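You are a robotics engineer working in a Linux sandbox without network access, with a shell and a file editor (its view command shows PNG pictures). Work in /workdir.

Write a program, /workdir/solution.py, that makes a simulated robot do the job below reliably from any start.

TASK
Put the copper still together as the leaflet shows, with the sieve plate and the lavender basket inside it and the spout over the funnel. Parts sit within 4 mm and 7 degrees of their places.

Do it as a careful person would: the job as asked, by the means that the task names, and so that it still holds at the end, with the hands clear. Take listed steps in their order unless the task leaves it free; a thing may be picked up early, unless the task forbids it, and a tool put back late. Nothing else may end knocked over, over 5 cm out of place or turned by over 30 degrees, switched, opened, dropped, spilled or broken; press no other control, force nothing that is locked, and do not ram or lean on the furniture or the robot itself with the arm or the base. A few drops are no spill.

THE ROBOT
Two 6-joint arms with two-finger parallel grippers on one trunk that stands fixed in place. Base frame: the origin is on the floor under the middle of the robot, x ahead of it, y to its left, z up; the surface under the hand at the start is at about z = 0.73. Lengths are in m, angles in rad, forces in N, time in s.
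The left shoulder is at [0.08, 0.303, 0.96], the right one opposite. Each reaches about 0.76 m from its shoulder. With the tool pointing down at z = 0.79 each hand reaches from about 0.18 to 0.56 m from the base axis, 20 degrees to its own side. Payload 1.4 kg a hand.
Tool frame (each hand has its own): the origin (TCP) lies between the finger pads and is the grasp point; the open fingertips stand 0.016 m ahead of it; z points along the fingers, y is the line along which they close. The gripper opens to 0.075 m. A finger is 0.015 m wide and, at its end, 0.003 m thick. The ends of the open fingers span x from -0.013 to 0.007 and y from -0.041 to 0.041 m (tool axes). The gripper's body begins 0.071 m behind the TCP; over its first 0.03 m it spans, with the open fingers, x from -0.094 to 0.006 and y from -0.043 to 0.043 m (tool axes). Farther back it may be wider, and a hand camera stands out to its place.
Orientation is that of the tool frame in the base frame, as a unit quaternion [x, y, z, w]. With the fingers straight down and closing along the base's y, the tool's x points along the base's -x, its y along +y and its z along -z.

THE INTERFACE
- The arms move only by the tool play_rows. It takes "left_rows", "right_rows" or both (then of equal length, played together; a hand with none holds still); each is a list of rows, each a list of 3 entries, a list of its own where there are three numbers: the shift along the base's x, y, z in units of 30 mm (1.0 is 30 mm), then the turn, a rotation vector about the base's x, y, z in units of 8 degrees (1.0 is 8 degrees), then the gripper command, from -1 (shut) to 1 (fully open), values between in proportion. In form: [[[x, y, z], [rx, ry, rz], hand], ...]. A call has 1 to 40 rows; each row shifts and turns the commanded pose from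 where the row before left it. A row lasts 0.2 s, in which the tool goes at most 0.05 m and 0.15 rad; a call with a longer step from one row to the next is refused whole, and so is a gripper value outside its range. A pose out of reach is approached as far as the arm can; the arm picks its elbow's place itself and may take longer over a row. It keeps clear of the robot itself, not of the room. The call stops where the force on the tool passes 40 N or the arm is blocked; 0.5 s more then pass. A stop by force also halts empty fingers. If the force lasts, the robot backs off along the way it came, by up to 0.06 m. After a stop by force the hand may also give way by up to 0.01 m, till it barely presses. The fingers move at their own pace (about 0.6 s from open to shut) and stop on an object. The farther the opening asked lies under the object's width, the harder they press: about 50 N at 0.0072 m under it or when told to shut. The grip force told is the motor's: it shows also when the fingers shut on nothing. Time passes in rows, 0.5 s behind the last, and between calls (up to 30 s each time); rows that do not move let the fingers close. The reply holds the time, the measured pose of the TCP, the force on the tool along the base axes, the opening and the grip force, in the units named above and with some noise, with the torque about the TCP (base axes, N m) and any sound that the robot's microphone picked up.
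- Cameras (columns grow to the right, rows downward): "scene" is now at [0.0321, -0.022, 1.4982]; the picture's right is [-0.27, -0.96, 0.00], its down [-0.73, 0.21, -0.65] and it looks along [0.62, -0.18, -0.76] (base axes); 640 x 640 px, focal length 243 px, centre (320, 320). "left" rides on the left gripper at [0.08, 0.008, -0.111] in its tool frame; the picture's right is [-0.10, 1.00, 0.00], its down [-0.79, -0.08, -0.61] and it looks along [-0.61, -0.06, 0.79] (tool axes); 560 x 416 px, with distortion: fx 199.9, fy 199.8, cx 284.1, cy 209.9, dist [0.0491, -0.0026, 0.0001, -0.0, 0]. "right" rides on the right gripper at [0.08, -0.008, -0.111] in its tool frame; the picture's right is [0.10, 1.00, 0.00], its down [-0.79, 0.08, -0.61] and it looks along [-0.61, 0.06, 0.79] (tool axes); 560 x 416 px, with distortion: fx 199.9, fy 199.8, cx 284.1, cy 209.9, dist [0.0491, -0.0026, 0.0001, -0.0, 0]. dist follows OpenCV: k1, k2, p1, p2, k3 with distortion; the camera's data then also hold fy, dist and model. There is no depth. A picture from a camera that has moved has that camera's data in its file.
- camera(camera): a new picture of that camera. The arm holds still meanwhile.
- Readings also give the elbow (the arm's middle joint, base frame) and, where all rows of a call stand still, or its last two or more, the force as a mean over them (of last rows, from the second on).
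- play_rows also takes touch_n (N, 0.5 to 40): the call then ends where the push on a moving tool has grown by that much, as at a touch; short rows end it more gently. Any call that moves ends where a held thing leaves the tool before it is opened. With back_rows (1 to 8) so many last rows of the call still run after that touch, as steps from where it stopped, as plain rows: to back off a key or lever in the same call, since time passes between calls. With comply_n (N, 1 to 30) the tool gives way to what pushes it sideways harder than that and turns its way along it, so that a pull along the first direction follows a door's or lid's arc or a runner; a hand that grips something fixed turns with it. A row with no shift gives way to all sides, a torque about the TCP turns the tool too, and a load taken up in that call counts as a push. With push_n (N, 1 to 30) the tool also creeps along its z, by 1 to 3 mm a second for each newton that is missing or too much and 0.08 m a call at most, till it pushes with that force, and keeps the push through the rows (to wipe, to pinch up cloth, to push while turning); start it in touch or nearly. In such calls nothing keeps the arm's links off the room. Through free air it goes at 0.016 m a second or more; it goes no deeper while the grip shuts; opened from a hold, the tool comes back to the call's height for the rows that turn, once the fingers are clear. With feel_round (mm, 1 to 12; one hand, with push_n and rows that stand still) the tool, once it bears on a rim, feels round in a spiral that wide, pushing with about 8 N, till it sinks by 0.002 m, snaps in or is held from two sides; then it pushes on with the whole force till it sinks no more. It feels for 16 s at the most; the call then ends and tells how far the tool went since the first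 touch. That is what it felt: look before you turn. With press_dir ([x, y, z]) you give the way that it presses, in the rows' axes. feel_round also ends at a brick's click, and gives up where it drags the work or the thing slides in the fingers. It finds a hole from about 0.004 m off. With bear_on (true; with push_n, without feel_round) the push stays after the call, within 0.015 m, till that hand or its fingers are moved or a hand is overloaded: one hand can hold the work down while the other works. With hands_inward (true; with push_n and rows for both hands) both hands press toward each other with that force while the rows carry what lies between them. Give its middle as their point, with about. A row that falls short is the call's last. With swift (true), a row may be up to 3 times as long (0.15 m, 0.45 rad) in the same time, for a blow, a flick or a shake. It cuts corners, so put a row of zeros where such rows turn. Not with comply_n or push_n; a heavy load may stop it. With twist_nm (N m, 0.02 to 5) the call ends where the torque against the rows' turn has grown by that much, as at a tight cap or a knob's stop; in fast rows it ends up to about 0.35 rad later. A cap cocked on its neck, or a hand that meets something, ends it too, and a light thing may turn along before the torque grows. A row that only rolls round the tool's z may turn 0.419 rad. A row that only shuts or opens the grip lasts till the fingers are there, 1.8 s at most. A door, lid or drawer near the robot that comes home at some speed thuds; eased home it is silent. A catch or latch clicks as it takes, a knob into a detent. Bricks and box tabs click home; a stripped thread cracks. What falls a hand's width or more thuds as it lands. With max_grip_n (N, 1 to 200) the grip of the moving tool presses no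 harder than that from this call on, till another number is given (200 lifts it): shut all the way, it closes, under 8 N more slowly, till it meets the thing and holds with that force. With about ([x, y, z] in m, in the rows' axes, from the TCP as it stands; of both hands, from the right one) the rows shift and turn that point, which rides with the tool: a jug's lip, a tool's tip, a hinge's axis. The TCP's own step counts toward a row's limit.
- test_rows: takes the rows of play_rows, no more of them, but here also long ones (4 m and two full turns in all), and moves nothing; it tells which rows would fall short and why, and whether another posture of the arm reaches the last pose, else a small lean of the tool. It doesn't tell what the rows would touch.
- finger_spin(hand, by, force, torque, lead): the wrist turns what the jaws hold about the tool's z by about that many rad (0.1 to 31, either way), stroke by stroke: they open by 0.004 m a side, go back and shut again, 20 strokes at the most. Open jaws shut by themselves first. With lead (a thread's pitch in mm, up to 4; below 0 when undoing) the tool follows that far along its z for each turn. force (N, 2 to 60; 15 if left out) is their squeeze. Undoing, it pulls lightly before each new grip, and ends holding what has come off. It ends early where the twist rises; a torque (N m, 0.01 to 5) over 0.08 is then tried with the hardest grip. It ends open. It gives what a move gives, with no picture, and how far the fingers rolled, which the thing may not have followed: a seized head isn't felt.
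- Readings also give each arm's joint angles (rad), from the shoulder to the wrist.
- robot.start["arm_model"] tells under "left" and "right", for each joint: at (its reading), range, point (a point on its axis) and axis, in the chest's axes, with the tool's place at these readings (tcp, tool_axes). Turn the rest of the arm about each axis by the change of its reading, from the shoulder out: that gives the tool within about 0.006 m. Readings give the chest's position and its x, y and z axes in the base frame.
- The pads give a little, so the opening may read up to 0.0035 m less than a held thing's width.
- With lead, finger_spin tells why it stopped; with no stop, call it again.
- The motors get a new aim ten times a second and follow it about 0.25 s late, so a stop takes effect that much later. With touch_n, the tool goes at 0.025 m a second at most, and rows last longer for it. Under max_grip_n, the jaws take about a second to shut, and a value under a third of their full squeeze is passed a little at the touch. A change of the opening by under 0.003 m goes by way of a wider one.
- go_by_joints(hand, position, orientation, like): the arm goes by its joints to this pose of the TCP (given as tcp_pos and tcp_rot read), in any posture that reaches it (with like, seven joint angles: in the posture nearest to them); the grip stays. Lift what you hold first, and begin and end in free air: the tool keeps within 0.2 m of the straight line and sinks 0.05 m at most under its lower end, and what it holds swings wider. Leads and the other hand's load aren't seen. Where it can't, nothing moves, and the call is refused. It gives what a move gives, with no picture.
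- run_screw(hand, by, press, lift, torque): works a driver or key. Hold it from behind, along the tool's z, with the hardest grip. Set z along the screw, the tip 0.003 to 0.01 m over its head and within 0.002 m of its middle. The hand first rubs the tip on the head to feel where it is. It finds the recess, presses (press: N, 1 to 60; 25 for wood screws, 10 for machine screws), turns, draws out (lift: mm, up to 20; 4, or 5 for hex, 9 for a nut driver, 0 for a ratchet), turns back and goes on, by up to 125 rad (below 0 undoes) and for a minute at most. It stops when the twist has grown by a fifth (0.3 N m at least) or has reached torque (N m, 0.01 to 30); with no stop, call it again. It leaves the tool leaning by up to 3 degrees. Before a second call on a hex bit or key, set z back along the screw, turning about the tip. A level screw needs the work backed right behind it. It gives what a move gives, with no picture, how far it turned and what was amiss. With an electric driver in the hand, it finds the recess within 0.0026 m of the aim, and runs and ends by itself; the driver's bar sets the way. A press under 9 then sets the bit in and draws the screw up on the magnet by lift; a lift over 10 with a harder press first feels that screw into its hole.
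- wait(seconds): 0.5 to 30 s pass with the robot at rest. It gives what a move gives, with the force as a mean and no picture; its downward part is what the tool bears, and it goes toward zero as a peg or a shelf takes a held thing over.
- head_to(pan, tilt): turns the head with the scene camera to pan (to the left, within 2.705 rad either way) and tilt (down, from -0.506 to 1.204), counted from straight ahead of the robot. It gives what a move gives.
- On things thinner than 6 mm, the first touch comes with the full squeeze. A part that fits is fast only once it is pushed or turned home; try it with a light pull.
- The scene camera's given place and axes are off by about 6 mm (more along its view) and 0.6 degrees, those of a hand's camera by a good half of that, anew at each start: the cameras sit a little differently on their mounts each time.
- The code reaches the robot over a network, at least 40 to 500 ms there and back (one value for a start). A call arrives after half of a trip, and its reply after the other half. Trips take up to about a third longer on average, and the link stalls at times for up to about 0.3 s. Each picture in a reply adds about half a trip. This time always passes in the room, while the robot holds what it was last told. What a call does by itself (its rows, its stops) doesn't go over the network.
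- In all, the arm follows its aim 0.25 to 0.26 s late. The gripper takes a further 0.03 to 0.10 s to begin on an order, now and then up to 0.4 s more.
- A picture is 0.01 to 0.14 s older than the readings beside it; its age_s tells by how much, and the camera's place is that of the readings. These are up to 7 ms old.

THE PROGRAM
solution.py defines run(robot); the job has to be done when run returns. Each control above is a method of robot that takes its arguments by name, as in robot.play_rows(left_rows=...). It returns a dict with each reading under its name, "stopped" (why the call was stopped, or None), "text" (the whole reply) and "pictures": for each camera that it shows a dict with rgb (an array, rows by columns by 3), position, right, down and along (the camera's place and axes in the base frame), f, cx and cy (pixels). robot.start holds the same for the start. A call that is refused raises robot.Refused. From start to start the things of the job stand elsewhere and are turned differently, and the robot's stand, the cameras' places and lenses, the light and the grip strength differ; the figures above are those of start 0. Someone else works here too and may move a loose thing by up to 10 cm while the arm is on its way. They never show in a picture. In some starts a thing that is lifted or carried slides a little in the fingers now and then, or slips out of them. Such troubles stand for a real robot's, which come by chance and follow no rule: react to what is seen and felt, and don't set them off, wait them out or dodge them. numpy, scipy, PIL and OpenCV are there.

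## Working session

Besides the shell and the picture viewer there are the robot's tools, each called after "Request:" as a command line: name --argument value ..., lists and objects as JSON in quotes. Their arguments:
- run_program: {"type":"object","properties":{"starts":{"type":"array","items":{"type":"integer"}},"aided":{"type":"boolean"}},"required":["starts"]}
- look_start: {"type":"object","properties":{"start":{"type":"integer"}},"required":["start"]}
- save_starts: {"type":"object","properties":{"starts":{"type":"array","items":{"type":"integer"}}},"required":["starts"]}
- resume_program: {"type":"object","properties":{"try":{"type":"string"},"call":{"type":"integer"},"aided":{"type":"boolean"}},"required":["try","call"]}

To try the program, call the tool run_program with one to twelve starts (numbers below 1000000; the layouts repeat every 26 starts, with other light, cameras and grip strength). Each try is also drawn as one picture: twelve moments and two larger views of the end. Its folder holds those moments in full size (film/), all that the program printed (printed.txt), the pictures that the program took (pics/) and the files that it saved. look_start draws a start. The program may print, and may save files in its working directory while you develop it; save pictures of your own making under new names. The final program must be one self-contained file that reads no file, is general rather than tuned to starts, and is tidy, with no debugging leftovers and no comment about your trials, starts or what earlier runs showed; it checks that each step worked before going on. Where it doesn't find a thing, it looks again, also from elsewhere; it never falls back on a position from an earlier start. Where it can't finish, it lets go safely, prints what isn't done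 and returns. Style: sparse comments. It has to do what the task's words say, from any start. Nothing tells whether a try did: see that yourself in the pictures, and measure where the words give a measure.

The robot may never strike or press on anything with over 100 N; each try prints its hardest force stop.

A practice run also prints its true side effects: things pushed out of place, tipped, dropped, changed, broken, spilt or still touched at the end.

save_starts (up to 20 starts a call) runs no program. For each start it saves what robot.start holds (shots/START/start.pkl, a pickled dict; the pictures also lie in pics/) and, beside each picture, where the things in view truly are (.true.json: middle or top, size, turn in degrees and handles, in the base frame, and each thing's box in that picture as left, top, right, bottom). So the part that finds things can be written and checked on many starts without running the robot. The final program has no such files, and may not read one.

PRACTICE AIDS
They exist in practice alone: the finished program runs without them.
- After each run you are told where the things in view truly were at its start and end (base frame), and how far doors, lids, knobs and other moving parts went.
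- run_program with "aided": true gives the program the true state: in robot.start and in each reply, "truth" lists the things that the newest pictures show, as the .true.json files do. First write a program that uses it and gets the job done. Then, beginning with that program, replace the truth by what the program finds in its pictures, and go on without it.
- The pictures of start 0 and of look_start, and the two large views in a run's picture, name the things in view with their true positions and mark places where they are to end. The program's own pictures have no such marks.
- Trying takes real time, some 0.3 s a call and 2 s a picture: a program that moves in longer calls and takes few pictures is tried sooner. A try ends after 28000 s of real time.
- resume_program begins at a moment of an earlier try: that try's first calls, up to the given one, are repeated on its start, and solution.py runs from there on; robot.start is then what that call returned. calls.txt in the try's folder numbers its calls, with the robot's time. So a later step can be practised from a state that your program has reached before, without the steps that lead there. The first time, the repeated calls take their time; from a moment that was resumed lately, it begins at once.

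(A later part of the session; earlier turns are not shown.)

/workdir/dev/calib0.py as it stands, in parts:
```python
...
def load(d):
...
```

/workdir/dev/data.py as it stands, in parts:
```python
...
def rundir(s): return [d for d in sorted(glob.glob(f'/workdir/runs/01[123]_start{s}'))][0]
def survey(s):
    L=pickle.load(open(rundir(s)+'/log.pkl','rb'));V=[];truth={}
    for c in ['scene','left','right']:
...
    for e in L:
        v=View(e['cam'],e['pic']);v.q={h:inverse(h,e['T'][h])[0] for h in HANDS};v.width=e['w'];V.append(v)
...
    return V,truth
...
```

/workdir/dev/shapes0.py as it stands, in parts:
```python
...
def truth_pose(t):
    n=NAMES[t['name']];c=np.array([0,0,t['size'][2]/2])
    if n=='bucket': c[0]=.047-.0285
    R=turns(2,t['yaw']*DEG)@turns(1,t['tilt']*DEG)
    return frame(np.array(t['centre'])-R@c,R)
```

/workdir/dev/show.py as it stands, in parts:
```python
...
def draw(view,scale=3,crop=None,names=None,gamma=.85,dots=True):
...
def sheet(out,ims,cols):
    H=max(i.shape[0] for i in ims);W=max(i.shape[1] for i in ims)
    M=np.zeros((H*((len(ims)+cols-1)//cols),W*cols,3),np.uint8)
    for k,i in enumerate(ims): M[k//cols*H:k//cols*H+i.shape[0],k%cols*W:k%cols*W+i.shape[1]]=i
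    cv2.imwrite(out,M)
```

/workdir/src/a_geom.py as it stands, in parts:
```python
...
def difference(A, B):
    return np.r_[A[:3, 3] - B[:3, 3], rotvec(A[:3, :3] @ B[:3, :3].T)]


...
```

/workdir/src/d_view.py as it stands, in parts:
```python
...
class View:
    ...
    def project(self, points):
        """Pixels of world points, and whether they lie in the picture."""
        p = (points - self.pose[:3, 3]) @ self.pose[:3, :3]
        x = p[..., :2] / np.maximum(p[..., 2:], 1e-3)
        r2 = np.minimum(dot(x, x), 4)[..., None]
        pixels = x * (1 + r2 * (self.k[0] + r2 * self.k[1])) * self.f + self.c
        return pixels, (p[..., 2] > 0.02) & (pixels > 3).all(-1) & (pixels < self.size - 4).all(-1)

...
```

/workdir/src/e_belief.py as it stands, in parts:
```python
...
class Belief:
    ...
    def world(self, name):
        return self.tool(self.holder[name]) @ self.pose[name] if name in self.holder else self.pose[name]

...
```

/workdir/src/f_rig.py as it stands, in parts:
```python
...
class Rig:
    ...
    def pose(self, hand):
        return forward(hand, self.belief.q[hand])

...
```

```bash
cd /workdir; cat src/d_view.py src/e_belief.py
```

```text
# ---------------------------------------------------------------- pictures

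GLARE = 0.4  # pixels by which the bright side of an edge spreads over the dark one

# Mean, spread and correlations of each material's log colour (R/G, G/B, G) relative to the table's.
MATERIALS = {
    COPPER: (0.54, 0.57, -0.73, 0.14, 0.18, 0.40, 0.85, -0.72, -0.59),
    BRASS: (0.21, 0.56, -0.34, 0.08, 0.22, 0.44, 0.83, -0.68, -0.49),
    BLUE: (-0.28, -0.33, -0.13, 0.08, 0.08, 0.22, 0.76, -0.34, 0),
    PURPLE: (0.19, -0.44, -0.67, 0.05, 0.08, 0.25, 0, 0, 0),
    BLACK: (0.01, -0.04, -1.3, 0.055, 0.07, 0.40, 0.69, 0, 0),
    WHITE: (0.02, 0, 0.24, 0.035, 0.04, 0.30, 0.6, 0, -0.3),
    STEEL: (0, -0.03, -0.08, 0.04, 0.05, 0.32, 0.75, 0, -0.2),
    PINE: (0.16, 0.19, -0.10, 0.046, 0.07, 0.22, 0.88, -0.47, -0.44),
    WALNUT: (0.13, 0.05, -0.45, 0.06, 0.06, 0.25, 0.86, -0.75, -0.65),
    GREY: (0, 0, 0, 0.038, 0.045, 0.16, 0.85, 0, 0),
    GREEN: (-0.38, 0.1, -0.5, 0.1, 0.06, 0.3, -0.3, 0.3, 0),
}
TINT_LOW, TINT_STEP, TINT_BINS = np.array([-1, -1, -3]), np.array([0.025, 0.025, 0.125]), np.array([88, 100, 36])


def tints(rgb):
    r, g, b = np.moveaxis(np.log(rgb + np.float32(6)), -1, 0)
    return np.stack([r - g, g - b, g], -1)


def likeness_table():
    """For each material and tint: how well the material explains it, next to the one that does so best."""
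    grid = (np.indices(TINT_BINS).reshape(3, -1).T + 0.5) * TINT_STEP + TINT_LOW
    density = np.full((len(MATERIALS) + 1, len(grid)), 0.02)
    for colour, (*m, ab, al, bl) in MATERIALS.items():
        cov = np.array([[1, ab, al], [ab, 1, bl], [al, bl, 1]]) * np.outer(m[3:], m[3:])
        far = dot((grid - m[:3]) @ np.linalg.inv(cov), grid - m[:3])
        density[colour] = 0.07 * (1 + far / 5) ** -4 / np.sqrt(np.linalg.det(cov))
    density[ANY] = density.max(0)
    return (density / (density + 0.1 * density[ANY]) * 1.1).astype(np.float32)


LIKENESS = likeness_table()


class View:
    """One picture with its lens, and the camera pose that is believed for it."""

    def __init__(self, name, picture):
        self.name, self.rgb = name, np.ascontiguousarray(picture['rgb'][..., :3], np.uint8)
        u, _, v = np.linalg.svd(np.array([picture['right'], picture['down'], picture['along']], float).T)
        self.told = self.pose = frame(picture['position'], u @ v)
        self.f = np.array([picture['f'], picture.get('fy', picture['f'])], float)
        self.c = np.array([picture['cx'], picture['cy']], float)
        self.k = np.array(picture.get('dist', (0, 0)), float)[:2]
        self.size = np.array(self.rgb.shape[1::-1])
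        self.q, self.width, self.blockers, self.white = {}, {}, [], None

    def balance(self):
        """Takes the table's colour from the spots where it should be bare."""
        spots = np.mgrid[0.27:0.8:0.02, -0.5:0.3:0.02, TABLE:1].reshape(3, -1).T
        spots = spots[self.project(spots)[1]]
        spots = spots[~self.hidden(spots + MM * Z)]
        x, y = self.project(spots)[0].astype(int).T
        seen = tints(self.rgb[y, x] if len(spots) > 20 else self.rgb[::9, ::9].reshape(-1, 3))
        self.white = np.array([-0.04, -0.03, 4.9])
        for width in (2.5, 2, 1.5, 1, 1):
            weight = np.exp(-0.5 * norm((seen - self.white) / (0.04, 0.04, 0.25) / width, axis=1) ** 2) + 1e-12
            self.white = weight @ seen / weight.sum()

    def tint_bins(self, rgb):
        if self.white is None:
            self.balance()
        bins = ((tints(rgb) - self.white - TINT_LOW) / TINT_STEP).astype(int)
        return np.ravel_multi_index(np.moveaxis(bins, -1, 0), TINT_BINS, 'clip')

    def project(self, points):
        """Pixels of world points, and whether they lie in the picture."""
        p = (points - self.pose[:3, 3]) @ self.pose[:3, :3]
        x = p[..., :2] / np.maximum(p[..., 2:], 1e-3)
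        r2 = np.minimum(dot(x, x), 4)[..., None]
        pixels = x * (1 + r2 * (self.k[0] + r2 * self.k[1])) * self.f + self.c
        return pixels, (p[..., 2] > 0.02) & (pixels > 3).all(-1) & (pixels < self.size - 4).all(-1)

    def slope(self, points):
        """How the pixels of world points move with them, (n, 2, 3)."""
        p = (points - self.pose[:3, 3]) @ self.pose[:3, :3]
        x = p[:, :2] / p[:, 2:]
        r2 = dot(x, x)[:, None, None]
        lens = (1 + r2 * (self.k[0] + r2 * self.k[1])) * np.eye(2) \
            + 2 * (self.k[0] + 2 * r2 * self.k[1]) * x[:, :, None] * x[:, None]
        pinhole = np.concatenate([np.broadcast_to(np.eye(2), lens.shape), -x[:, :, None]], 2) / p[:, 2:, None]
        return self.f[:, None] * lens @ pinhole @ self.pose[:3, :3].T

    def may_show(self, shape, T):
        towards = apply(T, shape.centre) - self.pose[:3, 3]
        distance = norm(towards)
        if distance < 1.2 * shape.radius:
            return True
        off_axis = np.arccos(towards @ self.pose[:3, 2] / distance)
        return off_axis < 1.05 + np.arcsin(shape.radius / distance) and shape.radius * self.f[0] > 4 * distance

    def hidden(self, points, skip=None):
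        hidden = np.zeros(len(points), bool)
        for name, shape, T in self.blockers:
            if name != skip and len(points):
                back = inv(T)
                hidden |= shape.hides(apply(back, self.pose[:3, 3]), apply(back, points))
        return hidden


class Outline:
    """The edges of a shape as a view should show them, and the picture's edges found near them."""

    def __init__(self, view, shape, T, name=None, spacing=2.5, alone=False):
        eye = view.pose[:3, 3]
        self.view, self.range = view, norm(apply(T, shape.centre) - eye)
        step = max(spacing * self.range / view.f[0], shape.radius / 40)
        rows = shape.edges(apply(inv(T), eye), step)
        points = apply(T, rows[:, :3])
        keep = view.project(points)[1]
        if not alone:
            keep[keep] = ~view.hidden(points[keep] + 0.4 * MM * rows[keep, 9:12] @ T[:3, :3].T, name)
        rows, points = rows[keep], points[keep]
        slope = view.slope(points)
        tangent = (slope @ (rows[:, 3:6] @ T[:3, :3].T)[..., None])[..., 0]
        side = (slope @ (rows[:, 6:9] @ T[:3, :3].T)[..., None])[..., 0]
        normal = unit(tangent[:, ::-1] * (1, -1))
        self.normal = normal * np.where(dot(normal, side) < 0, -1, 1)[:, None]
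        self.rows, self.points, self.pixels = rows, points, view.project(points)[0]
        self.weight = np.minimum(norm(tangent, axis=1) * step / spacing, 1)
        pull = np.einsum('ni,nij->nj', self.normal, slope)
        self.jacobian = np.hstack([pull, cross(points, pull)])

    def __len__(self):
        return len(self.points)

    def search(self, reach, count=4):
        """Keeps the strongest edges across each sample within `reach` pixels, with their plausibility."""
        offsets = np.arange(-reach - 0.5, reach + 0.6, 0.5)
        at = (self.pixels[:, None] + self.normal[:, None] * offsets[:, None]).astype(np.float32)
        gx, gy = (cv2.remap(g, at, None, cv2.INTER_CUBIC) for g in gradients(self.view))
        nx, ny = self.normal.T[:, :, None, None].astype(np.float32)
        across, along = norm(gx * nx + gy * ny, axis=2), norm(gy * nx - gx * ny, axis=2)
        before, middle, after = across[:, :-2], across[:, 1:-1], across[:, 2:]
        strength = np.maximum(middle - 1.5 * along[:, 1:-1], 0) * (middle > before) * (middle >= after)
        best = np.argsort(-strength / (1 + abs(offsets[1:-1]) / reach), axis=1)[:, :count]
        before, middle, after, strength = (np.take_along_axis(a, best, 1) for a in (before, middle, after, strength))
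        self.found = offsets[1:-1][best] + 0.25 * np.clip((after - before) / (2 * middle - before - after + 1e-6), -2, 2)
        at = self.pixels[:, None] + self.normal[:, None] * self.found[..., None]
        near, far = (cv2.remap(self.view.rgb, (at + s * self.normal[:, None]).astype(np.float32), None,
                               cv2.INTER_LINEAR).astype(int) for s in (-1.5, 1.5))
        self.found += GLARE * (far - near).sum(2) / ((far + near).sum(2) + 3)
        self.trust = strength / (strength + 6)
        for rgb, colour in ((near, self.rows[:, 12:13]), (far, self.rows[:, 13:14])):
            self.trust *= 0.12 + 0.88 * LIKENESS[colour.astype(int), self.view.tint_bins(rgb)]
        return self

    def match(self, moved, blur):
        """For samples moved by so many pixels: how sure each has an edge, and how far on that edge lies."""
        miss = self.found - moved[:, None]
        share = self.trust * np.exp(-0.5 * (miss / np.reshape(blur, (-1, 1))) ** 2)
        total = share.sum(1)
        return self.weight * total / (total + 0.15), (share * miss).sum(1) / (total + 1e-9)

    def support(self, moved=0.0, blur=0.8):
        return self.match(moved + np.zeros(len(self)), blur)[0].sum() / (self.weight.sum() + 1e-9)


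@functools.lru_cache(8)
def gradients(view):
    image = view.rgb.astype(np.float32)
    image = cv2.GaussianBlur(image + 0.7 * (image - image.mean(2, keepdims=True)), (0, 0), 0.5)
    return cv2.Scharr(image, -1, 1, 0) / 32, cv2.Scharr(image, -1, 0, 1) / 32


# ---------------------------------------------------------------- estimation

def variances(*sigmas):
    return np.diag(np.concatenate([np.atleast_1d(s) for s in sigmas]) ** 2.0)


def loose(shift, turn):
    return variances([shift * MM] * 3, [turn * DEG] * 3)


def resting(shift, yaw, height=0.1, tilt=0.1):
    return variances(np.array([shift, shift, height]) * MM, np.array([tilt, tilt, yaw]) * DEG)


def both(R):
    return np.kron(np.eye(2), R[:3, :3])


ZEROS, PLAY, GIVE, STAND, LENS = slice(0, 6), slice(6, 12), slice(12, 17), slice(17, 23), slice(23, 29)
BACKLASH, SLACK = 2.1e-3, np.array([1.8, 0.8, 1.2, 1.5, 1.2, 1.2]) * 1e-3
COMPLIANCE = np.array([0.011, 0.009, 0.052, 0.12, 0.08])
ARM_PRIOR = variances(np.array([1, 1.3, 1.5, 2.5, 2.5, 2.5]) * DEG, SLACK, [0.004, 0.005, 0.015, 0.04, 0.05],
                      [5 * MM] * 3, np.array([0.7, 1, 0.01]) * DEG, np.array([2.5, 2.5, 4]) * MM, [0.5 * DEG] * 3)
HEAD_PRIOR = variances(np.array([6, 6, 12]) * MM, [0.8 * DEG] * 3)


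class Belief:
    """One Kalman filter over the arms' errors (joint zeros, play, sag, camera mount) and the poses of all things."""

    def __init__(self):
        self.error = {'left': np.zeros(29), 'right': np.zeros(29), 'scene': np.zeros(6)}
        self.q = {hand: np.zeros(6) for hand in HANDS}
        self.lag = {hand: 0.0 for hand in HANDS}
        self.pose, self.holder, self.slot, self.start, self.cov = {}, {}, {}, {}, np.zeros((0, 0))
        self.forget_certainty()

    def forget_certainty(self):
        """Makes room for going through the same pictures again, without drifting from the nominal robot."""
        priors = {'left': ARM_PRIOR, 'right': ARM_PRIOR, 'scene': HEAD_PRIOR}
        if self.start:
            self.correct(-sum(self.cov[:, self.slot[name]] @ (self.start[name] / np.diag(priors[name])) for name in priors))
        for name, prior in priors.items():
            self.reset(name, prior)
            self.error[name][PLAY] = 0
            self.start[name] = self.error[name].copy()

    def reset(self, name, cov):
        if name not in self.slot:
            self.slot[name] = slice(len(self.cov), len(self.cov) + len(cov))
            self.cov = np.pad(self.cov, (0, len(cov)))
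        s = self.slot[name]
        self.cov[s], self.cov[:, s] = 0, 0
        self.cov[s, s] = cov

    def put(self, name, T, cov):
        self.pose[name] = T
        self.holder.pop(name, None)
        self.reset(name, cov)

    def drop(self, name):
        self.pose.pop(name, None)
        self.holder.pop(name, None)

    def loosen(self, name, cov):
        self.cov[self.slot[name], self.slot[name]] += cov

    def advance(self, hand, q):
        """Takes a new joint reading. The first joint lags by its backlash; other play is forgotten with distance."""
        keep = np.exp(-norm(q - self.q[hand]) / 0.3)
        s = np.arange(PLAY.start, PLAY.stop) + self.slot[hand].start
        self.lag[hand] = np.clip(self.lag[hand] + self.q[hand][0] - q[0], -BACKLASH, BACKLASH)
        self.q[hand] = q
        self.error[hand][PLAY] *= keep
        self.cov[s] *= keep
        self.cov[:, s] *= keep
        self.cov[s, s] += (1 - keep ** 2) * SLACK ** 2

    def bend(self, hand, q):
        e = self.error[hand]
        return e[ZEROS] + e[PLAY] + sag(hand, q) @ (COMPLIANCE + e[GIVE]) + self.lag[hand] * np.eye(6)[0]

    def joints(self, hand):
        return self.q[hand] + self.bend(hand, self.q[hand])

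    def reading_for(self, hand, joints):
        return joints - self.bend(hand, joints - self.bend(hand, joints))

    def stand(self, hand):
        """Where the arm is really mounted, as a motion of its nominal place."""
        return nudged(frame(root(hand)), self.error[hand][STAND]) @ frame(-root(hand))

    def tool(self, hand):
        return self.stand(hand) @ forward(hand, self.joints(hand))

    def lens(self, name):
        e = self.error[name][-6:]
        return frame(e[:3], rot(e[3:]))

    def world(self, name):
        return self.tool(self.holder[name]) @ self.pose[name] if name in self.holder else self.pose[name]

    def camera(self, view):
        return (self.tool(view.name) @ MOUNT[view.name] if view.name in HANDS else view.told) @ self.lens(view.name)

    def tool_jacobian(self, hand):
        points, axes, _ = chain(hand, self.joints(hand))
        stand = self.stand(hand)
        points, axes = apply(stand, points), axes @ stand[:3, :3].T
        S = np.vstack([cross(points, axes).T, axes.T])
        A = np.zeros((6, len(self.cov)))
        A[:, self.slot[hand]] = np.hstack([S, S, S @ sag(hand, self.q[hand]), lever(points[0]), np.zeros((6, 6))])
        return A

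    def camera_jacobian(self, view):
        A = self.tool_jacobian(view.name) if view.name in HANDS else np.zeros((6, len(self.cov)))
        stop = self.slot[view.name].stop
        A[:, stop - 6:stop] = lever(view.pose[:3, 3]) @ both(view.pose)
        return A

    def jacobian(self, name):
        """How the state twists a thing, or a hand, about the world's origin."""
        if name in HANDS:
            return self.tool_jacobian(name)
        hand = self.holder.get(name)
        A = self.tool_jacobian(hand) if hand else np.zeros((6, len(self.cov)))
        A[:, self.slot[name]] = lever(self.world(name)[:3, 3]) @ (both(self.tool(hand)) if hand else np.eye(6))
        return A

    def hand_over(self, name, hand):
        """From now on the thing rides with this hand, or rests in the world if there is none."""
        T, A = self.world(name), self.jacobian(name)
        A = lever(-T[:3, 3]) @ (A - self.tool_jacobian(hand) if hand else A)
        self.holder.pop(name, None)
        if hand:
            self.holder[name] = hand
            T, A = inv(self.tool(hand)) @ T, both(self.tool(hand)).T @ A
        F = np.eye(len(self.cov))
        F[self.slot[name]] = A
        self.pose[name], self.cov = T, F @ self.cov @ F.T

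    def correct(self, step):
        for name, s in self.slot.items():
            if name in self.error:
                self.error[name] += step[s]
            elif name in self.pose:
                self.pose[name] = nudged(self.pose[name], step[s])

    def measure(self, A, miss, noise):
        gain = np.linalg.solve(A @ self.cov @ A.T + noise, A @ self.cov).T
        self.cov = self.cov - gain @ A @ self.cov
        self.cov = (self.cov + self.cov.T) / 2
        self.correct(gain @ miss)

    def observe(self, view, layout, wanted=None):
        """Fits all things to the edges of a picture. `layout` lists name, shape and pose of what may be in it."""
        identity, total, seen = np.eye(len(self.cov)), np.zeros(len(self.cov)), {}
        for lap in range(4):
            view.pose, view.blockers = self.camera(view), layout(view)
            camera, groups = self.camera_jacobian(view), []
            for name, shape, T in view.blockers:
                owner = name.split(':')[0]
                if name.endswith(':') or (wanted and owner not in wanted) or not view.may_show(shape, T):
                    continue
                outline = Outline(view, shape, T, name)
                if len(outline) >= 8:
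                    A = self.jacobian(owner) - camera
                    doubt = np.sqrt(dot(outline.jacobian @ (A @ self.cov @ A.T), outline.jacobian))
                    doubt = np.minimum(doubt, (20, 2, 1, 1)[lap])
                    centre = lever(apply(T, shape.centre))
                    floor = centre @ variances([0.08 * MM + 4e-4 * outline.range] * 3, [0.15 * MM / shape.radius] * 3) @ centre.T
                    groups.append((name, outline.search(min(int(3 + 2.5 * doubt.max()), 36)), A, doubt, floor))
            if not groups:
                return {}
            step = np.zeros(len(self.cov))
            if lap == 0 and np.median(np.concatenate([g[3] for g in groups])) > 2.5:
                step, ease = self.best_guess(groups, camera), (0.3, 0.2, 0.15, 0.1)
            else:
                ease = (1, 0.7, 0.5, 0.35, 0.2, 0.1, 0, 0, 0)
            for share in ease:
                H, b = np.zeros_like(identity), np.zeros(len(identity))
                for name, outline, A, doubt, floor in groups:
                    J, blur = outline.jacobian, np.hypot(0.6, share * doubt)
                    moved = J @ (A @ step)
                    sure, miss = outline.match(moved, blur)
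                    weighted = J.T * sure / blur ** 2
                    damp = np.linalg.inv(np.eye(6) + weighted @ J @ floor)
                    H += A.T @ (damp @ weighted @ J) @ A
                    b += A.T @ (damp @ weighted @ (miss + moved + J @ (A @ total)))
                posterior = np.linalg.solve(identity + self.cov @ H, self.cov)
                step = posterior @ b - total
            self.correct(step)
            total += step
            moves = {g[0]: g[1].jacobian @ (g[2] @ step) for g in groups}
            seen = {g[0]: (g[1].support(moves[g[0]]), g[1].weight.sum()) for g in groups}
            if max(np.percentile(abs(m), 80) for m in moves.values()) < 1.2 and ease[-1] == 0:
                break
        self.cov = (posterior + posterior.T) / 2
        view.pose, view.blockers = self.camera(view), layout(view)
        return seen

    def best_guess(self, groups, camera):
        """Searches the camera poses that the belief allows for the one whose edges fit best."""
        spread_ = camera @ self.cov @ camera.T
        gain = self.cov @ camera.T @ np.linalg.inv(spread_)
        every = max(sum(len(g[1]) for g in groups) // 400, 1)
        J = np.vstack([g[1].jacobian @ (g[2] @ gain) for g in groups])[::every]
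        found = np.vstack([g[1].found for g in groups])[::every]
        trust = np.vstack([g[1].trust * g[1].weight[:, None] for g in groups])[::every]
        rng, factor = np.random.default_rng(0), np.linalg.cholesky(spread_)
        offsets = np.arange(-60, 61)
        guesses = rng.normal(size=(3000, 6))
        for blur, jitter in ((4, 0.35), (3, 0.2), (2, 0.1), (1.5, 0.05), (1.2, 0)):
            table = (trust[..., None] * np.exp(-0.5 * ((found[..., None] - offsets) / blur) ** 2)).max(1)
            moved = np.clip(np.rint(guesses @ (J @ factor).T).astype(int) + 60, 0, 120)
            score = table[np.arange(len(J)), moved].sum(1) - 0.5 * dot(guesses, guesses)
            best = guesses[np.argsort(-score)[:30]]
            guesses = np.repeat(best, 40, 0) + jitter * rng.normal(size=(1200, 6))
        return gain @ factor @ best[0]
```

```bash
cd /workdir; cat src/f_rig.py src/g_find.py src/h_world.py; cat dev/core.py dev/data.py dev/t_big.py
```

```text
# ---------------------------------------------------------------- the robot

def from_quaternion(q):
    return rot(2 * np.arctan2(norm(q[:3]), q[3]) * unit(np.array(q[:3], float)))


class Rig:
    """The robot's controls. All moves are relative to the last reading, which also updates the belief."""

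    def __init__(self, robot, belief):
        self.robot, self.belief, self.reading = robot, belief, {}
        self.take(robot.start)
        self.opening = {hand: OPEN for hand in HANDS}

    def take(self, reply):
        self.reading.update(reply)
        for hand in HANDS:
            if hand + '_tcp_pos' in reply:
                T = frame(reply[hand + '_tcp_pos'], from_quaternion(reply[hand + '_tcp_rot']))
                self.belief.advance(hand, inverse(hand, T)[0])
        return reply.get('stopped')

    def width(self, hand):
        return self.reading[hand + '_grip_width']

    def pose(self, hand):
        return forward(hand, self.belief.q[hand])

    def play(self, hand, poses, still=2, **options):
        """Leads the hand through poses, one a row. Returns why it was stopped, if it was."""
        poses = [self.pose(hand), *poses]
        steps = [difference(b, a) for a, b in zip(poses, poses[1:])] + [np.zeros(6)] * still
        grip = float(np.clip(2 * self.opening[hand] / OPEN - 1, -1, 1))
        rows = [[(s[:3] / 0.03).tolist(), (s[3:] / (8 * DEG)).tolist(), grip] for s in steps]
        for first in range(0, len(rows), 40):
            stopped = self.take(self.robot.play_rows(**{hand + '_rows': rows[first:first + 40]}, **options))
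            if stopped:
                return stopped
        return None

    def follow(self, hand, route, pace=0.035, **options):
        """Moves along straight lines in joint space through these readings, easing in and out."""
        route = np.array([self.belief.q[hand], *route])
        leg, t = spread(abs(np.diff(route, axis=0)).max(1) + 1e-9, 0.004)
        poses = forward(hand, np.vstack([route[:1], route[leg] + np.diff(route, axis=0)[leg] * t[:, None], route[-1:]]))
        turn = norm(np.diff(poses[:, :3, :3], axis=0), axis=(1, 2)) / np.sqrt(2)
        run = np.r_[0, np.cumsum(np.maximum(norm(np.diff(poses[:, :3, 3], axis=0), axis=1) / pace, turn / (3.3 * pace)))]
        speeds = np.minimum(np.arange(int(run[-1]) + 4) + 1, 3)
        marks = np.cumsum(np.minimum(speeds, speeds[::-1]))
        return self.play(hand, poses[np.searchsorted(run, marks / marks[-1] * run[-1]).clip(0, len(run) - 1)], **options)

    def set_opening(self, hand, width, **options):
        self.opening[hand] = width
        return self.play(hand, [], **options)

    def photo(self, camera):
        view = View(camera, self.robot.camera(camera=camera)['pictures'][camera])
        if camera in HANDS:
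            self.belief.advance(camera, inverse(camera, view.told @ inv(MOUNT[camera]))[0])
        view.q, view.width = dict(self.belief.q), {hand: self.width(hand) for hand in HANDS}
        return view


# ---------------------------------------------------------------- finding things

SUPPORTS = ('table', 'base', 'boiler board', 'cooler board')
LEVELS = TABLE + np.array([0, 4, 8, 12, 16]) * MM


def grid(centre, half, step, levels):
    xs, ys = (c + np.arange(-round(h / step), round(h / step) + 1) * step for c, h in zip(centre, half))
    return np.stack(np.meshgrid(xs, ys, levels, indexing='ij'), -1)


class Clues:
    """What a view offers to a search: edges by direction, colours, and the pixels that nothing explains yet."""

    def __init__(self, view):
        self.view, self.bins = view, view.tint_bins(cv2.blur(view.rgb, (2, 2)) if view.name in HANDS else view.rgb)
        gx, gy = gradients(view)
        xx, xy, yy = dot(gx, gx), dot(gx, gy), dot(gy, gy)
        across = [np.sqrt(np.maximum(c * c * xx + 2 * c * s * xy + s * s * yy, 0)).astype(np.float32)
                  for c, s in turns(2, np.arange(8) * np.pi / 8)[:, :2, 0]]
        strength = (np.maximum(across[d] - 1.5 * across[d - 4], 0) for d in range(8))
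        self.edges = np.array([cv2.dilate(e / (e + 10), np.ones((3, 3))) for e in strength], np.float16)
        self.busy = np.clip(np.sqrt(xx + yy) / 15 - 0.3, 0, 1)
        self.free = None

    def explain(self, layout):
        view = self.view
        view.blockers, free = layout, np.ones(view.rgb.shape[:2], np.uint8)
        for name, shape, T in layout:
            if name in SUPPORTS:
                for p in Outline(view, shape, T, name, 2).pixels:
                    cv2.circle(free, p.round().astype(int), 2, 0, -1)
            elif view.may_show(shape, T):
                for hull in shape.hulls:
                    corners = cv2.convexHull(view.project(apply(T, hull))[0].round().astype(np.int32))
                    cv2.fillConvexPoly(free, corners, 0)
                    cv2.polylines(free, [corners], True, 0, 2)
        self.free = free

    def interest(self, shape, points):
        """How much unexplained detail in the shape's colours lies where these points show, and whether they show."""
        colours = [c for c in shape.colours if c not in (WHITE, STEEL)] or [ANY]
        image = (LIKENESS[colours].max(0) ** 3)[self.bins] * self.free * (self.busy if shape.radius < 0.1 else 1)
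        blur = min(shape.radius / 4, 0.01) * self.view.f[0] / (self.view.pose[2, 3] - TABLE + 0.05)
        image, room = (cv2.GaussianBlur(a.astype(np.float32), (0, 0), blur) for a in (image, self.free))
        pixels, inside = self.view.project(points)
        x, y = np.moveaxis(pixels.astype(int) * inside[..., None], -1, 0)
        return np.sqrt(image[y, x] / (room[y, x] + 0.05)), inside * room[y, x]

    def scan(self, shape, T, shifts):
        """The evidence for the shape at each small shift from a pose."""
        outline = Outline(self.view, shape, T, spacing=3, alone=True)
        centre, (width, height) = apply(T, shape.centre), self.view.size
        moves = np.rint(self.view.project(centre + shifts)[0] - self.view.project(centre)[0]).astype(int) @ (1, width)
        on, near, far = ((np.rint(outline.pixels + s * outline.normal).astype(int) @ (1, width) + moves[:, None])
                         .clip(0, width * height - 1) for s in (0, -2, 2))
        direction = np.rint(np.arctan2(*outline.normal.T[::-1]) * 8 / np.pi).astype(int) % 8
        fits = self.edges.reshape(8, -1)[direction, on].astype(np.float32)
        for at, colour in ((near, outline.rows[:, 12]), (far, outline.rows[:, 13])):
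            fits *= 0.15 + 0.85 * LIKENESS[colour.astype(int), self.bins.ravel()[at]]
        return ((fits - 0.2) * self.free.ravel()[on]) @ outline.weight


def fit(shape, T, prior, views):
    """Refines a pose on the edges of several views. Returns it with its support and the number of edges behind that."""
    total, firm = np.zeros(6), np.linalg.inv(prior)
    for reach, blurs in ((6, (3, 2, 1.5)), (3, (1.5, 1, 0.8)), (2, (0.8, 0.7))):
        outlines = [o.search(reach) for o in (Outline(view, shape, T) for view in views) if len(o)]
        slopes, step = [o.jacobian @ lever(apply(T, shape.centre)) for o in outlines], np.zeros(6)
        for blur in blurs:
            H, b = firm.copy(), -firm @ (total + step)
            for outline, J in zip(outlines, slopes):
                sure, miss = outline.match(J @ step, blur)
                H, b = H + 0.5 * (J.T * sure) @ J / blur ** 2, b + 0.5 * (J.T * sure) @ miss / blur ** 2
            step += np.linalg.solve(H, b)
        T, total = nudged(T @ frame(shape.centre), step) @ frame(-shape.centre), total + step
    weight = sum(o.weight.sum() for o in outlines)
    return T, sum(o.match(J @ step, 0.8)[0].sum() for o, J in zip(outlines, slopes)) / (weight + 10), weight


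def seeds(shape, clues, places, count):
    """The most promising of these places (x, y, level, 3) for the middle of a shape."""
    values, shares = zip(*(c.interest(shape, places) for c in clues))
    score = (np.sum(np.multiply(values, shares), 0) / (np.sum(shares, 0) + 0.7)).max(2)
    score = cv2.GaussianBlur(score, (0, 0), 1 if shape.radius < 0.1 else 12, borderType=cv2.BORDER_CONSTANT)
    found = []
    for _ in range(count):
        best = places[np.unravel_index(score.argmax(), score.shape)][0, :2]
        score[norm(places[:, :, 0, :2] - best, axis=-1) < (0.022 if shape.radius < 0.1 else 0.035)] = 0
        found.append(best)
    return found


def best_views(clues, point, count):
    def merit(clue):
        pixel, inside = clue.view.project(point)
        x, y = np.clip(pixel.astype(int), 8, clue.view.size - 8)
        return inside * (0.02 + clue.free[y - 8:y + 8, x - 8:x + 8].mean()) / norm(point - clue.view.pose[:3, 3])
    return [c for c in sorted(clues, key=merit, reverse=True)[:count] if merit(c) > 0]


def candidates(shape, clues, spots, rotations, levels, prior, keep):
    """Fitted poses near these spots, as (support, edges, pose), best first."""
    reach, step = (0.016, 0.002) if shape.radius < 0.1 else (0.024, 0.004)
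    shifts = grid((0, 0), (reach, reach), step, np.array(levels) - levels[0]).reshape(-1, 3)
    rough = []
    for spot in spots:
        views = best_views(clues, np.r_[spot, levels[0] + shape.centre[2]], 3 if shape.radius < 0.1 else 4)
        for R in rotations if views else ():
            T = frame(np.r_[spot - (R @ shape.centre)[:2], levels[0] - (np.vstack(shape.hulls) @ R[2]).min()], R)
            score = sum(c.scan(shape, T, shifts) for c in views)
            rough.append((score.max(), shifted(T, shifts[score.argmax()])))
    rough.sort(key=lambda r: -r[0])
    tried, fitted = [], []
    for score, T in rough:
        if len(tried) < keep and not any(norm(difference(T, U) * (1, 1, 1, 0.02, 0.02, 0.02)) < 0.007 for U in tried):
            tried.append(T)
            T, support, weight = fit(shape, T, prior, [c.view for c in best_views(clues, apply(T, shape.centre), 5)])
            fitted.append((support, weight, T))
    return sorted(fitted, key=lambda f: -f[0])


# ---------------------------------------------------------------- the world as believed

BOARDS = ('boiler board', 'cooler board')
SURE = 0.42  # share of a thing's edges that a picture must confirm


def spins(count, period=2 * np.pi):
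    return turns(2, np.arange(count) * period / count)


def tipped(tilts, count):
    return [R @ turns(1, tilt * DEG) for tilt in tilts for R in spins(count)]


def rest_tilts(name):
    """The tilts other than upright at which a part can lie on a level surface, in degrees."""
    hull = ConvexHull(np.vstack(SHAPES[name].hulls))
    middle = SHAPES[name].cloud.mean(0)
    angles = np.arange(0, 181, 2)
    heights = ((middle - hull.points) @ turns(1, angles * DEG)[:, 2].T).max(0)
    return [a for k, a in enumerate(angles) if a > 20 and heights[k] <= heights[k - 8:k + 9].min()]


class World:
    def __init__(self):
        self.belief, self.cloth = Belief(), np.zeros((0, 3))

    def layout(self, view):
        """Name, shape and pose of all that a view may show. A name that ends in a colon only hides things."""
        belief = self.belief
        return [(name, SHAPES[name], belief.world(name)) for name in belief.pose] + self.robot_layout(view)

    def robot_layout(self, view):
        layout = [('platform:', PLATFORM, np.eye(4))]
        for hand in HANDS:
            T, own = self.belief.tool(hand), view.name == hand
            layout += [(f'{hand}:{side}' if own else ':', shape, T @ frame(Y * side * view.width[hand] / 2))
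                       for side, shape in FINGERS.items()] + [(':', PALM, T)]
            if not own:
                arm = Tube(limbs(hand, self.belief.joints(hand)) / MM, LIMB_RADIUS / MM, ANY)
                layout += [(':', CAMERAS[hand], T), (':', Shape(arm, step=0.06), np.eye(4))]
        return layout

    def observe(self, view, wanted=None):
        seen = self.belief.observe(view, self.layout, wanted)
        view.fixed = [entry for entry in view.blockers if ':' in entry[0]]
        return seen

    def review(self, views):
        """Goes through the pictures again, now that more is known of what they show."""
        belief, now = self.belief, dict(self.belief.q)
        belief.forget_certainty()
        for name, T in belief.pose.items():
            belief.reset(name, self.doubt(name, T))
        for view in views:
            for hand in HANDS:
                belief.advance(hand, view.q[hand])
            self.observe(view)
        for hand in HANDS:
            belief.advance(hand, now[hand])

    @staticmethod
    def doubt(name, T):
        if name not in PARTS:
            return resting(15, 3)
        return resting(3, 10, 2) if tilt_of(T) < 1e-3 else loose(3, 8)

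    def explain(self, clues, without=()):
        things = [(n, SHAPES[n], self.belief.world(n)) for n in self.belief.pose if n not in without]
        for clue in clues:
            clue.explain(things + clue.view.fixed)

    def places(self, step, heights):
        return grid(self.belief.pose['table'][:2, 3] - (0.07, 0), (0.28, 0.53), step, TABLE + np.array(heights))

    def find_fixture(self, name, clues):
        shape = SHAPES[name]
        self.explain(clues, [name])
        if name == 'table':
            spots, rotations = grid((0.55, -0.15), (0.2, 0.3), 0.05, [0]).reshape(-1, 3)[:, :2], spins(1)
        elif name == 'leaflet':
            spots = grid(self.belief.pose['table'][:2, 3] + (0.2, -0.1), (0.1, 0.3), 0.05, [0]).reshape(-1, 3)[:, :2]
            rotations = turns(2, np.arange(-120, -59, 6) * DEG)
        else:
            spots, rotations = seeds(shape, clues, self.places(0.005, [0.014]), 5), spins(60)
        return candidates(shape, clues, spots, rotations, [TABLE], resting(10, 4), 5)

    def place_fixture(self, name, clues):
        found = self.find_fixture(name, clues)
        if found and found[0][0] > (SURE if name != 'table' else 0.2):
            self.belief.put(name, flat(*found[0][2][:2, 3], TABLE, yaw_of(found[0][2])), resting(15, 3))

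    def find_boards(self, clues):
        self.explain(clues, BOARDS)
        places = self.places(0.005, [0.014])
        left = places[0, :, 0, 1] > self.belief.pose['table'][1, 3]
        for name, side in zip(BOARDS, (left, ~left)):
            spots = seeds(SHAPES[name], clues, places[:, side], 3)
            found = candidates(SHAPES[name], clues, spots, spins(30, np.pi), [TABLE], resting(10, 4), 3)
            if found:
                views = [clue.view for clue in clues]
                fits = [fit(SHAPES[name], found[0][2] @ frame(R=R), resting(10, 4), views) for R in spins(2)]
                T, support, _ = max(fits, key=lambda f: f[1])
                if support > SURE:
                    self.belief.put(name, flat(*T[:2, 3], TABLE, yaw_of(T)), resting(15, 3))
for _f in ['a_geom','b_arm','c_shapes','d_view','e_belief','f_rig','g_find','h_world']: exec(compile(open(f'/workdir/src/{_f}.py').read(),_f+'.py','exec'))
np.set_printoptions(precision=4,suppress=True,linewidth=170)
import glob,pickle,json
from shapes0 import *
from show import *
def rundir(s): return [d for d in sorted(glob.glob(f'/workdir/runs/01[123]_start{s}'))][0]
def survey(s):
    L=pickle.load(open(rundir(s)+'/log.pkl','rb'));V=[];truth={}
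    for c in ['scene','left','right']:
        for t in json.load(open(f'/workdir/shots/{s}/pics/000_{c}.true.json'))['things']: truth[NAMES.get(t['name'],t['name'])]=t
    for e in L:
        v=View(e['cam'],e['pic']);v.q={h:inverse(h,e['T'][h])[0] for h in HANDS};v.width=e['w'];V.append(v)
        for t in e['truth'] or []: truth[NAMES.get(t['name'],t['name'])]=t
    return V,truth
def calibrated(s):
    V,tr=survey(s);P,E,poses=pickle.load(open(rundir(s)+'/calib.pkl','rb'))
    for v,p in zip(V,P): v.pose=p
    return V,tr,E,poses
from data import *
import sys,time
for s in map(int,sys.argv[1:]):
    V,tr=survey(s);W=World();B=W.belief;v=V[0];t0=time.time();P=pickle.load(open(rundir(s)+'/calib.pkl','rb'))[0]
    for h in HANDS: B.advance(h,v.q[h])
    v.fixed=v.blockers=W.robot_layout(v);c=Clues(v);out='%d '%s
    for n in ('table','base','leaflet'): W.place_fixture(n,[c])
    def cam(): 
        d=np.array([difference(v.pose,p) for v,p in zip(V,P)][1:-1]);return '| cam %.1f %.1f/%.2f %.2f '%(np.median(norm(d[:,:3],axis=1))*1e3,norm(d[:,:3],axis=1).max()*1e3,np.median(norm(d[:,3:],axis=1))/DEG,norm(d[:,3:],axis=1).max()/DEG)
    W.find_boards([c]);out+='%d '%len(B.pose)
    W.review(V);out+=cam();W.review(V);out+=cam()+'%.0fs '%(time.time()-t0)
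    C=[Clues(v) for v in V];W.find_boards(C);W.review(V);out+=cam()
    for n in ('base',)+BOARDS:
        if n in B.pose: d=difference(B.pose[n],truth_pose(tr[n]));out+='| %.1f %.1f y%.1f '%(*d[:2]*1e3,d[5]/DEG)
    print(out,'%.0fs'%(time.time()-t0),flush=True)
    pickle.dump(([(v.pose,v.white) for v in V],B),open(rundir(s)+'/stage1.pkl','wb'))
```

```bash
cd /workdir; cat solution.py; cat dev/shapes0.py dev/show.py lay.py; ls runs | head -50; cat dev/cal1.py
```

```text
import sys,pickle; sys.path.insert(0,'/workdir/dev')
from core import *
class Spy:
    def __init__(s,r): s.r=r;s.start=r.start;s.truth={t['name']:t for t in r.start['truth']};s.last=None
    def __getattr__(s,n):
        def f(**k):
            r=getattr(s.r,n)(**k)
            for t in r.get('truth') or []: s.truth[t['name']]=t
            if n=='camera': s.last=r
            return r
        return f
def run(robot):
    robot=Spy(robot);rig=Rig(robot,Belief());log=[]
    def pic(c):
        v=rig.photo(c);log.append(dict(cam=c,tag='',pic=robot.last['pictures'][c],truth=robot.last['truth'],T={h:forward(h,v.q[h]) for h in HANDS},w=v.width))
    def go(h,q):
        s=rig.follow(h,[q],.04)
        e=norm(difference(rig.pose(h),forward(h,q))[:3])
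        if s or e>.012: print('STOP',h,s,e,forward(h,q)[:3,3])
    park={h:np.array([s*0.1,-.45,2.05,1.3,0,0]) for h,s in HANDS.items()}
    for h in HANDS: go(h,park[h])
    rig.take(robot.head_to(pan=-.2,tilt=1.0));pic('scene')
    p=robot.truth['square pillar']['centre'];front=p[0]-.11;left=p[1]-.31+1.06
    cols={'left':[left-.14,max(left-.40,0)],'right':[min(left-.66,-.1),max(left-.92,-.6)]}
    for h in HANDS:
        for k,y in enumerate(cols[h]):
            for dx,lean in [(.10,0),(.17,20),(.27,30)][::1-2*k]:
                x=max(front+dx,.25+dx/4);az=.5*np.arctan2(y-root(h)[1],x-.06)
                q,m=inverse(h,frame((x,y,.92),pointing(az,lean*DEG)))
                if m<.03: print('skip',h,x,y);continue
                go(h,q);pic(h)
        go(h,park[h])
    pic('scene')
    pickle.dump(log,open('log.pkl','wb'))
from core import *
SPEC={
'burner':[('L',[(0,0,BRASS),(14,0),(15,1),(15,17.5),(12,20.7),(7,22),(7,26),(2.8,26,WHITE),(2.8,31),(0,31)],{})],
'stove':[('L',[(26.5,0,BLACK),(29,0),(29,48),(26.5,48),(26.5,0.01)],{})],
'boiler':[('L',[(0,0,COPPER),(23.7,0),(24.6,1.9),(29.5,5.6),(34.3,13.1),(36.3,24.1),(36.6,26.7,BRASS),(37.3,28),(36.6,29.3,COPPER),(34.8,41.4),(27.4,50.8),(21,56),(21,70),(18.6,70),(18.6,56),(0,56)],{'vague':[13,14]})],
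'sieve':[('L',[(0,0,STEEL),(17,0),(17,2),(2.4,2,BRASS),(2.4,16.4),(6,16.4),(6,25.5),(5,26.5),(0,26.5)],{})],
'column':[('L',[(13,0,COPPER),(16.8,0),(16.8,8),(21,8),(21,43.5,BRASS),(21.6,45),(21.6,47.3),(21,48.7,COPPER),(21,52),(18.6,52),(18.6,19),(13,19),(13,0.01)],{'vague':[10,11]})],
'basket':[('L',[(0,0,STEEL),(16,0),(17.2,1.1),(17.2,16),(15.8,16),(15.8,15,PURPLE),(2.4,15.2,BRASS),(2.4,28),(6,28),(6,37),(5,38),(0,38)],{})],
'helmet':[('L',[(0,0,COPPER),(16.8,0),(16.8,8),(21,8),(25.1,12),(27.8,19.7),(26.6,28.1),(20.3,36.1),(11.8,41.6),(9,45.7),(9,56),(6.6,56),(5.2,53),(5.2,46),(0,46)],{})],
'pillar':[('B',[(-9,9),(-9,9),(0,78)],PINE)],
'flask':[('L',[(0,0,BLUE),(15.8,0),(17,1.3),(17,27.7),(8.5,38),(8.5,48),(0,48)],{})],
'funnel':[('L',[(2.5,0,WHITE),(4.3,0),(4.3,9.4),(17,21.6),(17,30),(15.2,30),(15.2,23),(2.5,10.9),(2.5,.01)],{})],
'thermometer':[('L',[(0,0,STEEL),(2.9,0),(2.9,21),(13,21),(13,31),(12.2,31,WHITE),(0,31)],{})],
'bucket':[('L',[(0,10,COPPER),(28.3,10),(28.3,68.7),(27.5,70),(26.2,70),(25.8,68),(25.8,12.5),(0,12.5)],{'vague':[6]}),('B',[(-19,19),(-19,19),(0,10)],BRASS),('T',[(28,0,20),(59.5,0,19),(62,0,16.5),(62,0,9)],3,BRASS)],
'coil':[('L',[(0,0,COPPER),(23.6,0),(24.9,1.2),(24.9,3),(24,4),(24,42),(18,42),(18,3),(4.3,3),(4.3,65),(9,65),(9,78),(6.6,78),(5.2,75),(5.2,68),(0,68)],{'vague':[4,5,6,7,8]})],
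'swan':[('L',[(0,56,COPPER),(4,56),(4,65,BRASS),(9,65),(9,91),(4.2,91),(3.3,89),(3.3,80),(0,80)],{'at':(-60,0,0)}),('L',[(0,0,COPPER),(4,0),(4,9.3,BRASS),(8,9.3),(8,16),(0,16)],{'at':(60,0,0)}),('T',[(-52.2,0,72.4),(-35.9,0,81.8),(-18.5,0,84.9),(3.3,0,81.6),(22.7,0,71.8),(41.1,0,55),(53.5,0,38.5),(59.3,0,25.7),(60,0,15)],4.4,COPPER)],
'base':[('B',[(-145,145),(-60,60),(0,16)],WALNUT),('L',[(16.3,16,BRASS),(25.3,16),(25.3,20),(23.7,22),(16.3,22),(16.3,16.01)],{'at':(-85,0,0)}),('C',(97,0,18),16,WALNUT,WALNUT),('R',(35,0,9.6,9.6),16,WALNUT,WALNUT),('R',(0,-47,45,6.5),16,WHITE,WALNUT)],
'boiler board':[('B',[(-100,100),(-145,145),(0,12)],PINE)],
'cooler board':[('B',[(-100,100),(-145,145),(0,16)],PINE),('L',[(0,16,PINE),(9,16),(9,72),(0,72)],{'at':(-60,112,0)})],
}
NAMES={'still base':'base','spirit burner':'burner','stove ring':'stove','copper boiler':'boiler','sieve plate':'sieve','copper column':'column','lavender basket':'basket','onion helmet':'helmet','square pillar':'pillar','blue receiving flask':'flask','porcelain funnel':'funnel','cooling bucket':'bucket','cooling coil':'coil','swan neck':'swan','thermometer':'thermometer','boiler board':'boiler board','cooler board':'cooler board'}
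def piece(s):
    k=s[0]
    if k=='L': return Lathe(s[1],**s[2])
    if k=='B': return box(*s[1],s[2])
    if k=='T': return Tube(*s[1:])
    if k=='C': return Mark(circle(*s[1]),*s[2:])
    if k=='R': return Mark(rectangle(*s[1]),*s[2:])
    if k=='H': return Hull(*s[1:])
def build(n,spec=None): return Shape(*[piece(s) for s in (spec or SPEC)[n]],step=.012 if 'board' in n or n=='base' else .003)
def truth_pose(t):
    n=NAMES[t['name']];c=np.array([0,0,t['size'][2]/2])
    if n=='bucket': c[0]=.047-.0285
    R=turns(2,t['yaw']*DEG)@turns(1,t['tilt']*DEG)
    return frame(np.array(t['centre'])-R@c,R)
from core import *
def draw(view,scale=3,crop=None,names=None,gamma=.85,dots=True):
    im=view.rgb[...,::-1];x0,y0,x1,y1=crop or (0,0,*view.size)
    M=np.array([[scale,0,-x0*scale+(scale-1)/2],[0,scale,-y0*scale+(scale-1)/2]],float)
    im=cv2.warpAffine(im,M,(int((x1-x0)*scale),int((y1-y0)*scale)),flags=cv2.INTER_CUBIC);im=(255*(im/255)**gamma).astype(np.uint8)
    for n,s,T in view.blockers:
        if (names and n not in names) or not view.may_show(s,T) or not dots: continue
        o=Outline(view,s,T,n)
        for p in o.pixels@M[:,:2].T+M[:,2]: cv2.circle(im,tuple(np.rint(p*8).astype(int)),6 if scale>2.5 else 3,(255,255,0) if n.endswith(':') else (0,255,0),-1,cv2.LINE_AA,3)
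    return im
def zoom(view,name,S=300,pad=1.05,upright=True):
    s,T=[(s,T) for n,s,T in view.blockers if n==name][0]
    p=view.project(apply(T,np.vstack(s.hulls)))[0];c=(p.min(0)+p.max(0))/2;r=min((p.max(0)-p.min(0)).max()/2*pad+5,250)
    im=draw(view,S/(2*r),(c[0]-r,c[1]-r,c[0]+r+1,c[1]+r+1),[name])[:S,:S]
    return im[::-1,::-1] if view.name!='scene' and upright else im
def sheet(out,ims,cols):
    H=max(i.shape[0] for i in ims);W=max(i.shape[1] for i in ims)
    M=np.zeros((H*((len(ims)+cols-1)//cols),W*cols,3),np.uint8)
    for k,i in enumerate(ims): M[k//cols*H:k//cols*H+i.shape[0],k%cols*W:k%cols*W+i.shape[1]]=i
    cv2.imwrite(out,M)
import json,sys,glob,pickle
D={}
for s in sorted(int(p.split('/')[1]) for p in glob.glob('shots/*')):
    T={}
    for c in ['scene','left','right']:
        for t in json.load(open(f'shots/{s}/pics/000_{c}.true.json'))['things']: T[t['name']]=t
    D[s]=T
names=sorted({n for T in D.values() for n in T})
for n in names:
    print(n)
    print('   '+' | '.join('%d: %.2f %.2f z%.3f y%d'%(s,*T[n]['centre'],T[n]['yaw'])+(' T%d'%T[n]['tilt'] if T[n]['tilt'] else '') for s,T in D.items() if n in T))
002_start1
004_start0
005_start0
006_start0
006_start13
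006_start15
007_start0
007_start13
007_start14
007_start15
007_start16
007_start17
007_start19
008_start0
009_start0
010_start0
011_start23
011_start3
011_start8
012_start0
012_start1
012_start10
012_start11
012_start12
012_start13
012_start2
012_start4
012_start5
012_start6
012_start7
012_start9
013_start14
013_start15
013_start16
013_start17
013_start18
013_start19
013_start20
013_start21
013_start22
013_start24
013_start25
from data import *
import sys,time
def robot_shapes(B,v):
    out=[]
    for h in HANDS:
        T=B.tool(h);P=chain(h,B.joints(h))[0]
        out+=[(h+':%d'%s if v.name==h else h+':',FINGERS[s],T@frame((0,s*v.width[h]/2,0))) for s in (1,-1)]+[(h+':',PALM,T)]
        if v.name!=h: out+=[(h+':',CAMERAS[h],T)]+[(h+':',LIMB,frame(P[k],aligning(Z,unit(P[k+1]-P[k])))) for k in (1,2)]
    return out
def calibrate(s):
    V,tr=survey(s);B=Belief();good=[]
    for n,t in tr.items():
        if n in SPEC: B.put(n,truth_pose(t),resting(.5,.5,.3,.1) if not t['tilt'] else loose(3,30));good+=[n]*(not t['tilt'])
    lay=lambda v:[(n,SHAPES[n],B.world(n)) for n in B.pose]+robot_shapes(B,v)
    for lap in range(2):
        B.forget_certainty()
        for v in V:
            for h in HANDS: B.advance(h,v.q[h])
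            B.observe(v,lay,good+list(HANDS)*lap)
    return V,tr,B
if __name__=='__main__':
    for s in map(int,sys.argv[1:]):
        V,tr,B=calibrate(s);pickle.dump(([v.pose for v in V],B.error,B.pose),open(rundir(s)+'/calib.pkl','wb'))
```

View /workdir/start0/pics/000_scene.png

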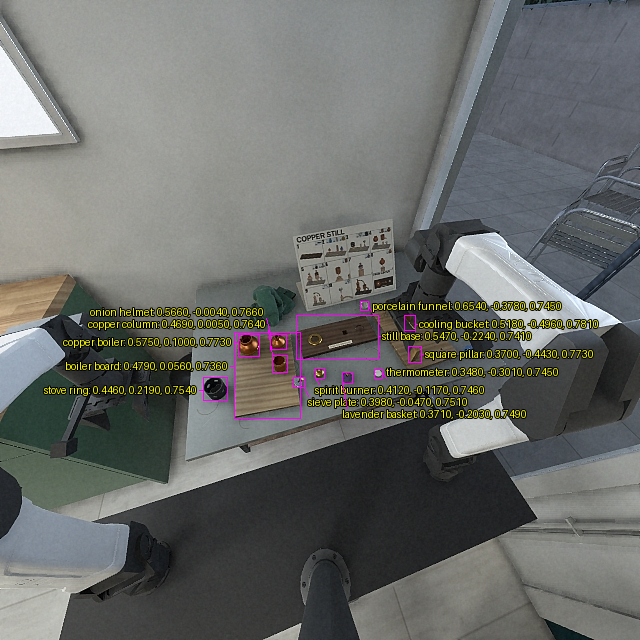

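```bash
cd /workdir/dev; cat > t_b2.py <<'E'
from data import *
import sys
ims=[]
for s in map(int,sys.argv[1:]):
    V,tr=survey(s);PW,B=pickle.load(open(rundir(s)+'/stage1.pkl','rb'))
    v=V[0];v.pose,v.white=PW[0]
    v.blockers=[(n,SHAPES[n],B.world(n)) for n in B.pose]
    p=v.project(B.pose['table'][:3,3])[0]
    ims.append(draw(v,2.6,(p[0]-150,p[1]-90,p[0]+150,p[1]+110)))
    print(s,[(n,np.round(difference(B.pose[n],truth_pose(tr[n]))[[0,1,5]]*[1e3,1e3,1/DEG])) for n in BOARDS if n in B.pose])
sheet('../pics/a.png',ims,2)
E
OMP_NUM_THREADS=1 python t_b2.py 3 9 15 17 24 5
```

```text
3 [('boiler board', array([ 0.,  1., -0.])), ('cooler board', array([ -52.,    0., -180.]))]
9 [('boiler board', array([ -47.,    5., -180.])), ('cooler board', array([-5.,  6.,  0.]))]
15 [('boiler board', array([-76.,  -8., 179.])), ('cooler board', array([ 1., -9., -1.]))]
17 [('boiler board', array([-20.,   7.,   1.])), ('cooler board', array([ -70.,    6., -179.]))]
24 [('boiler board', array([ -2.,  -7., 179.])), ('cooler board', array([-63., -10., 179.]))]
5 [('boiler board', array([-7., -1., -0.]))]
```

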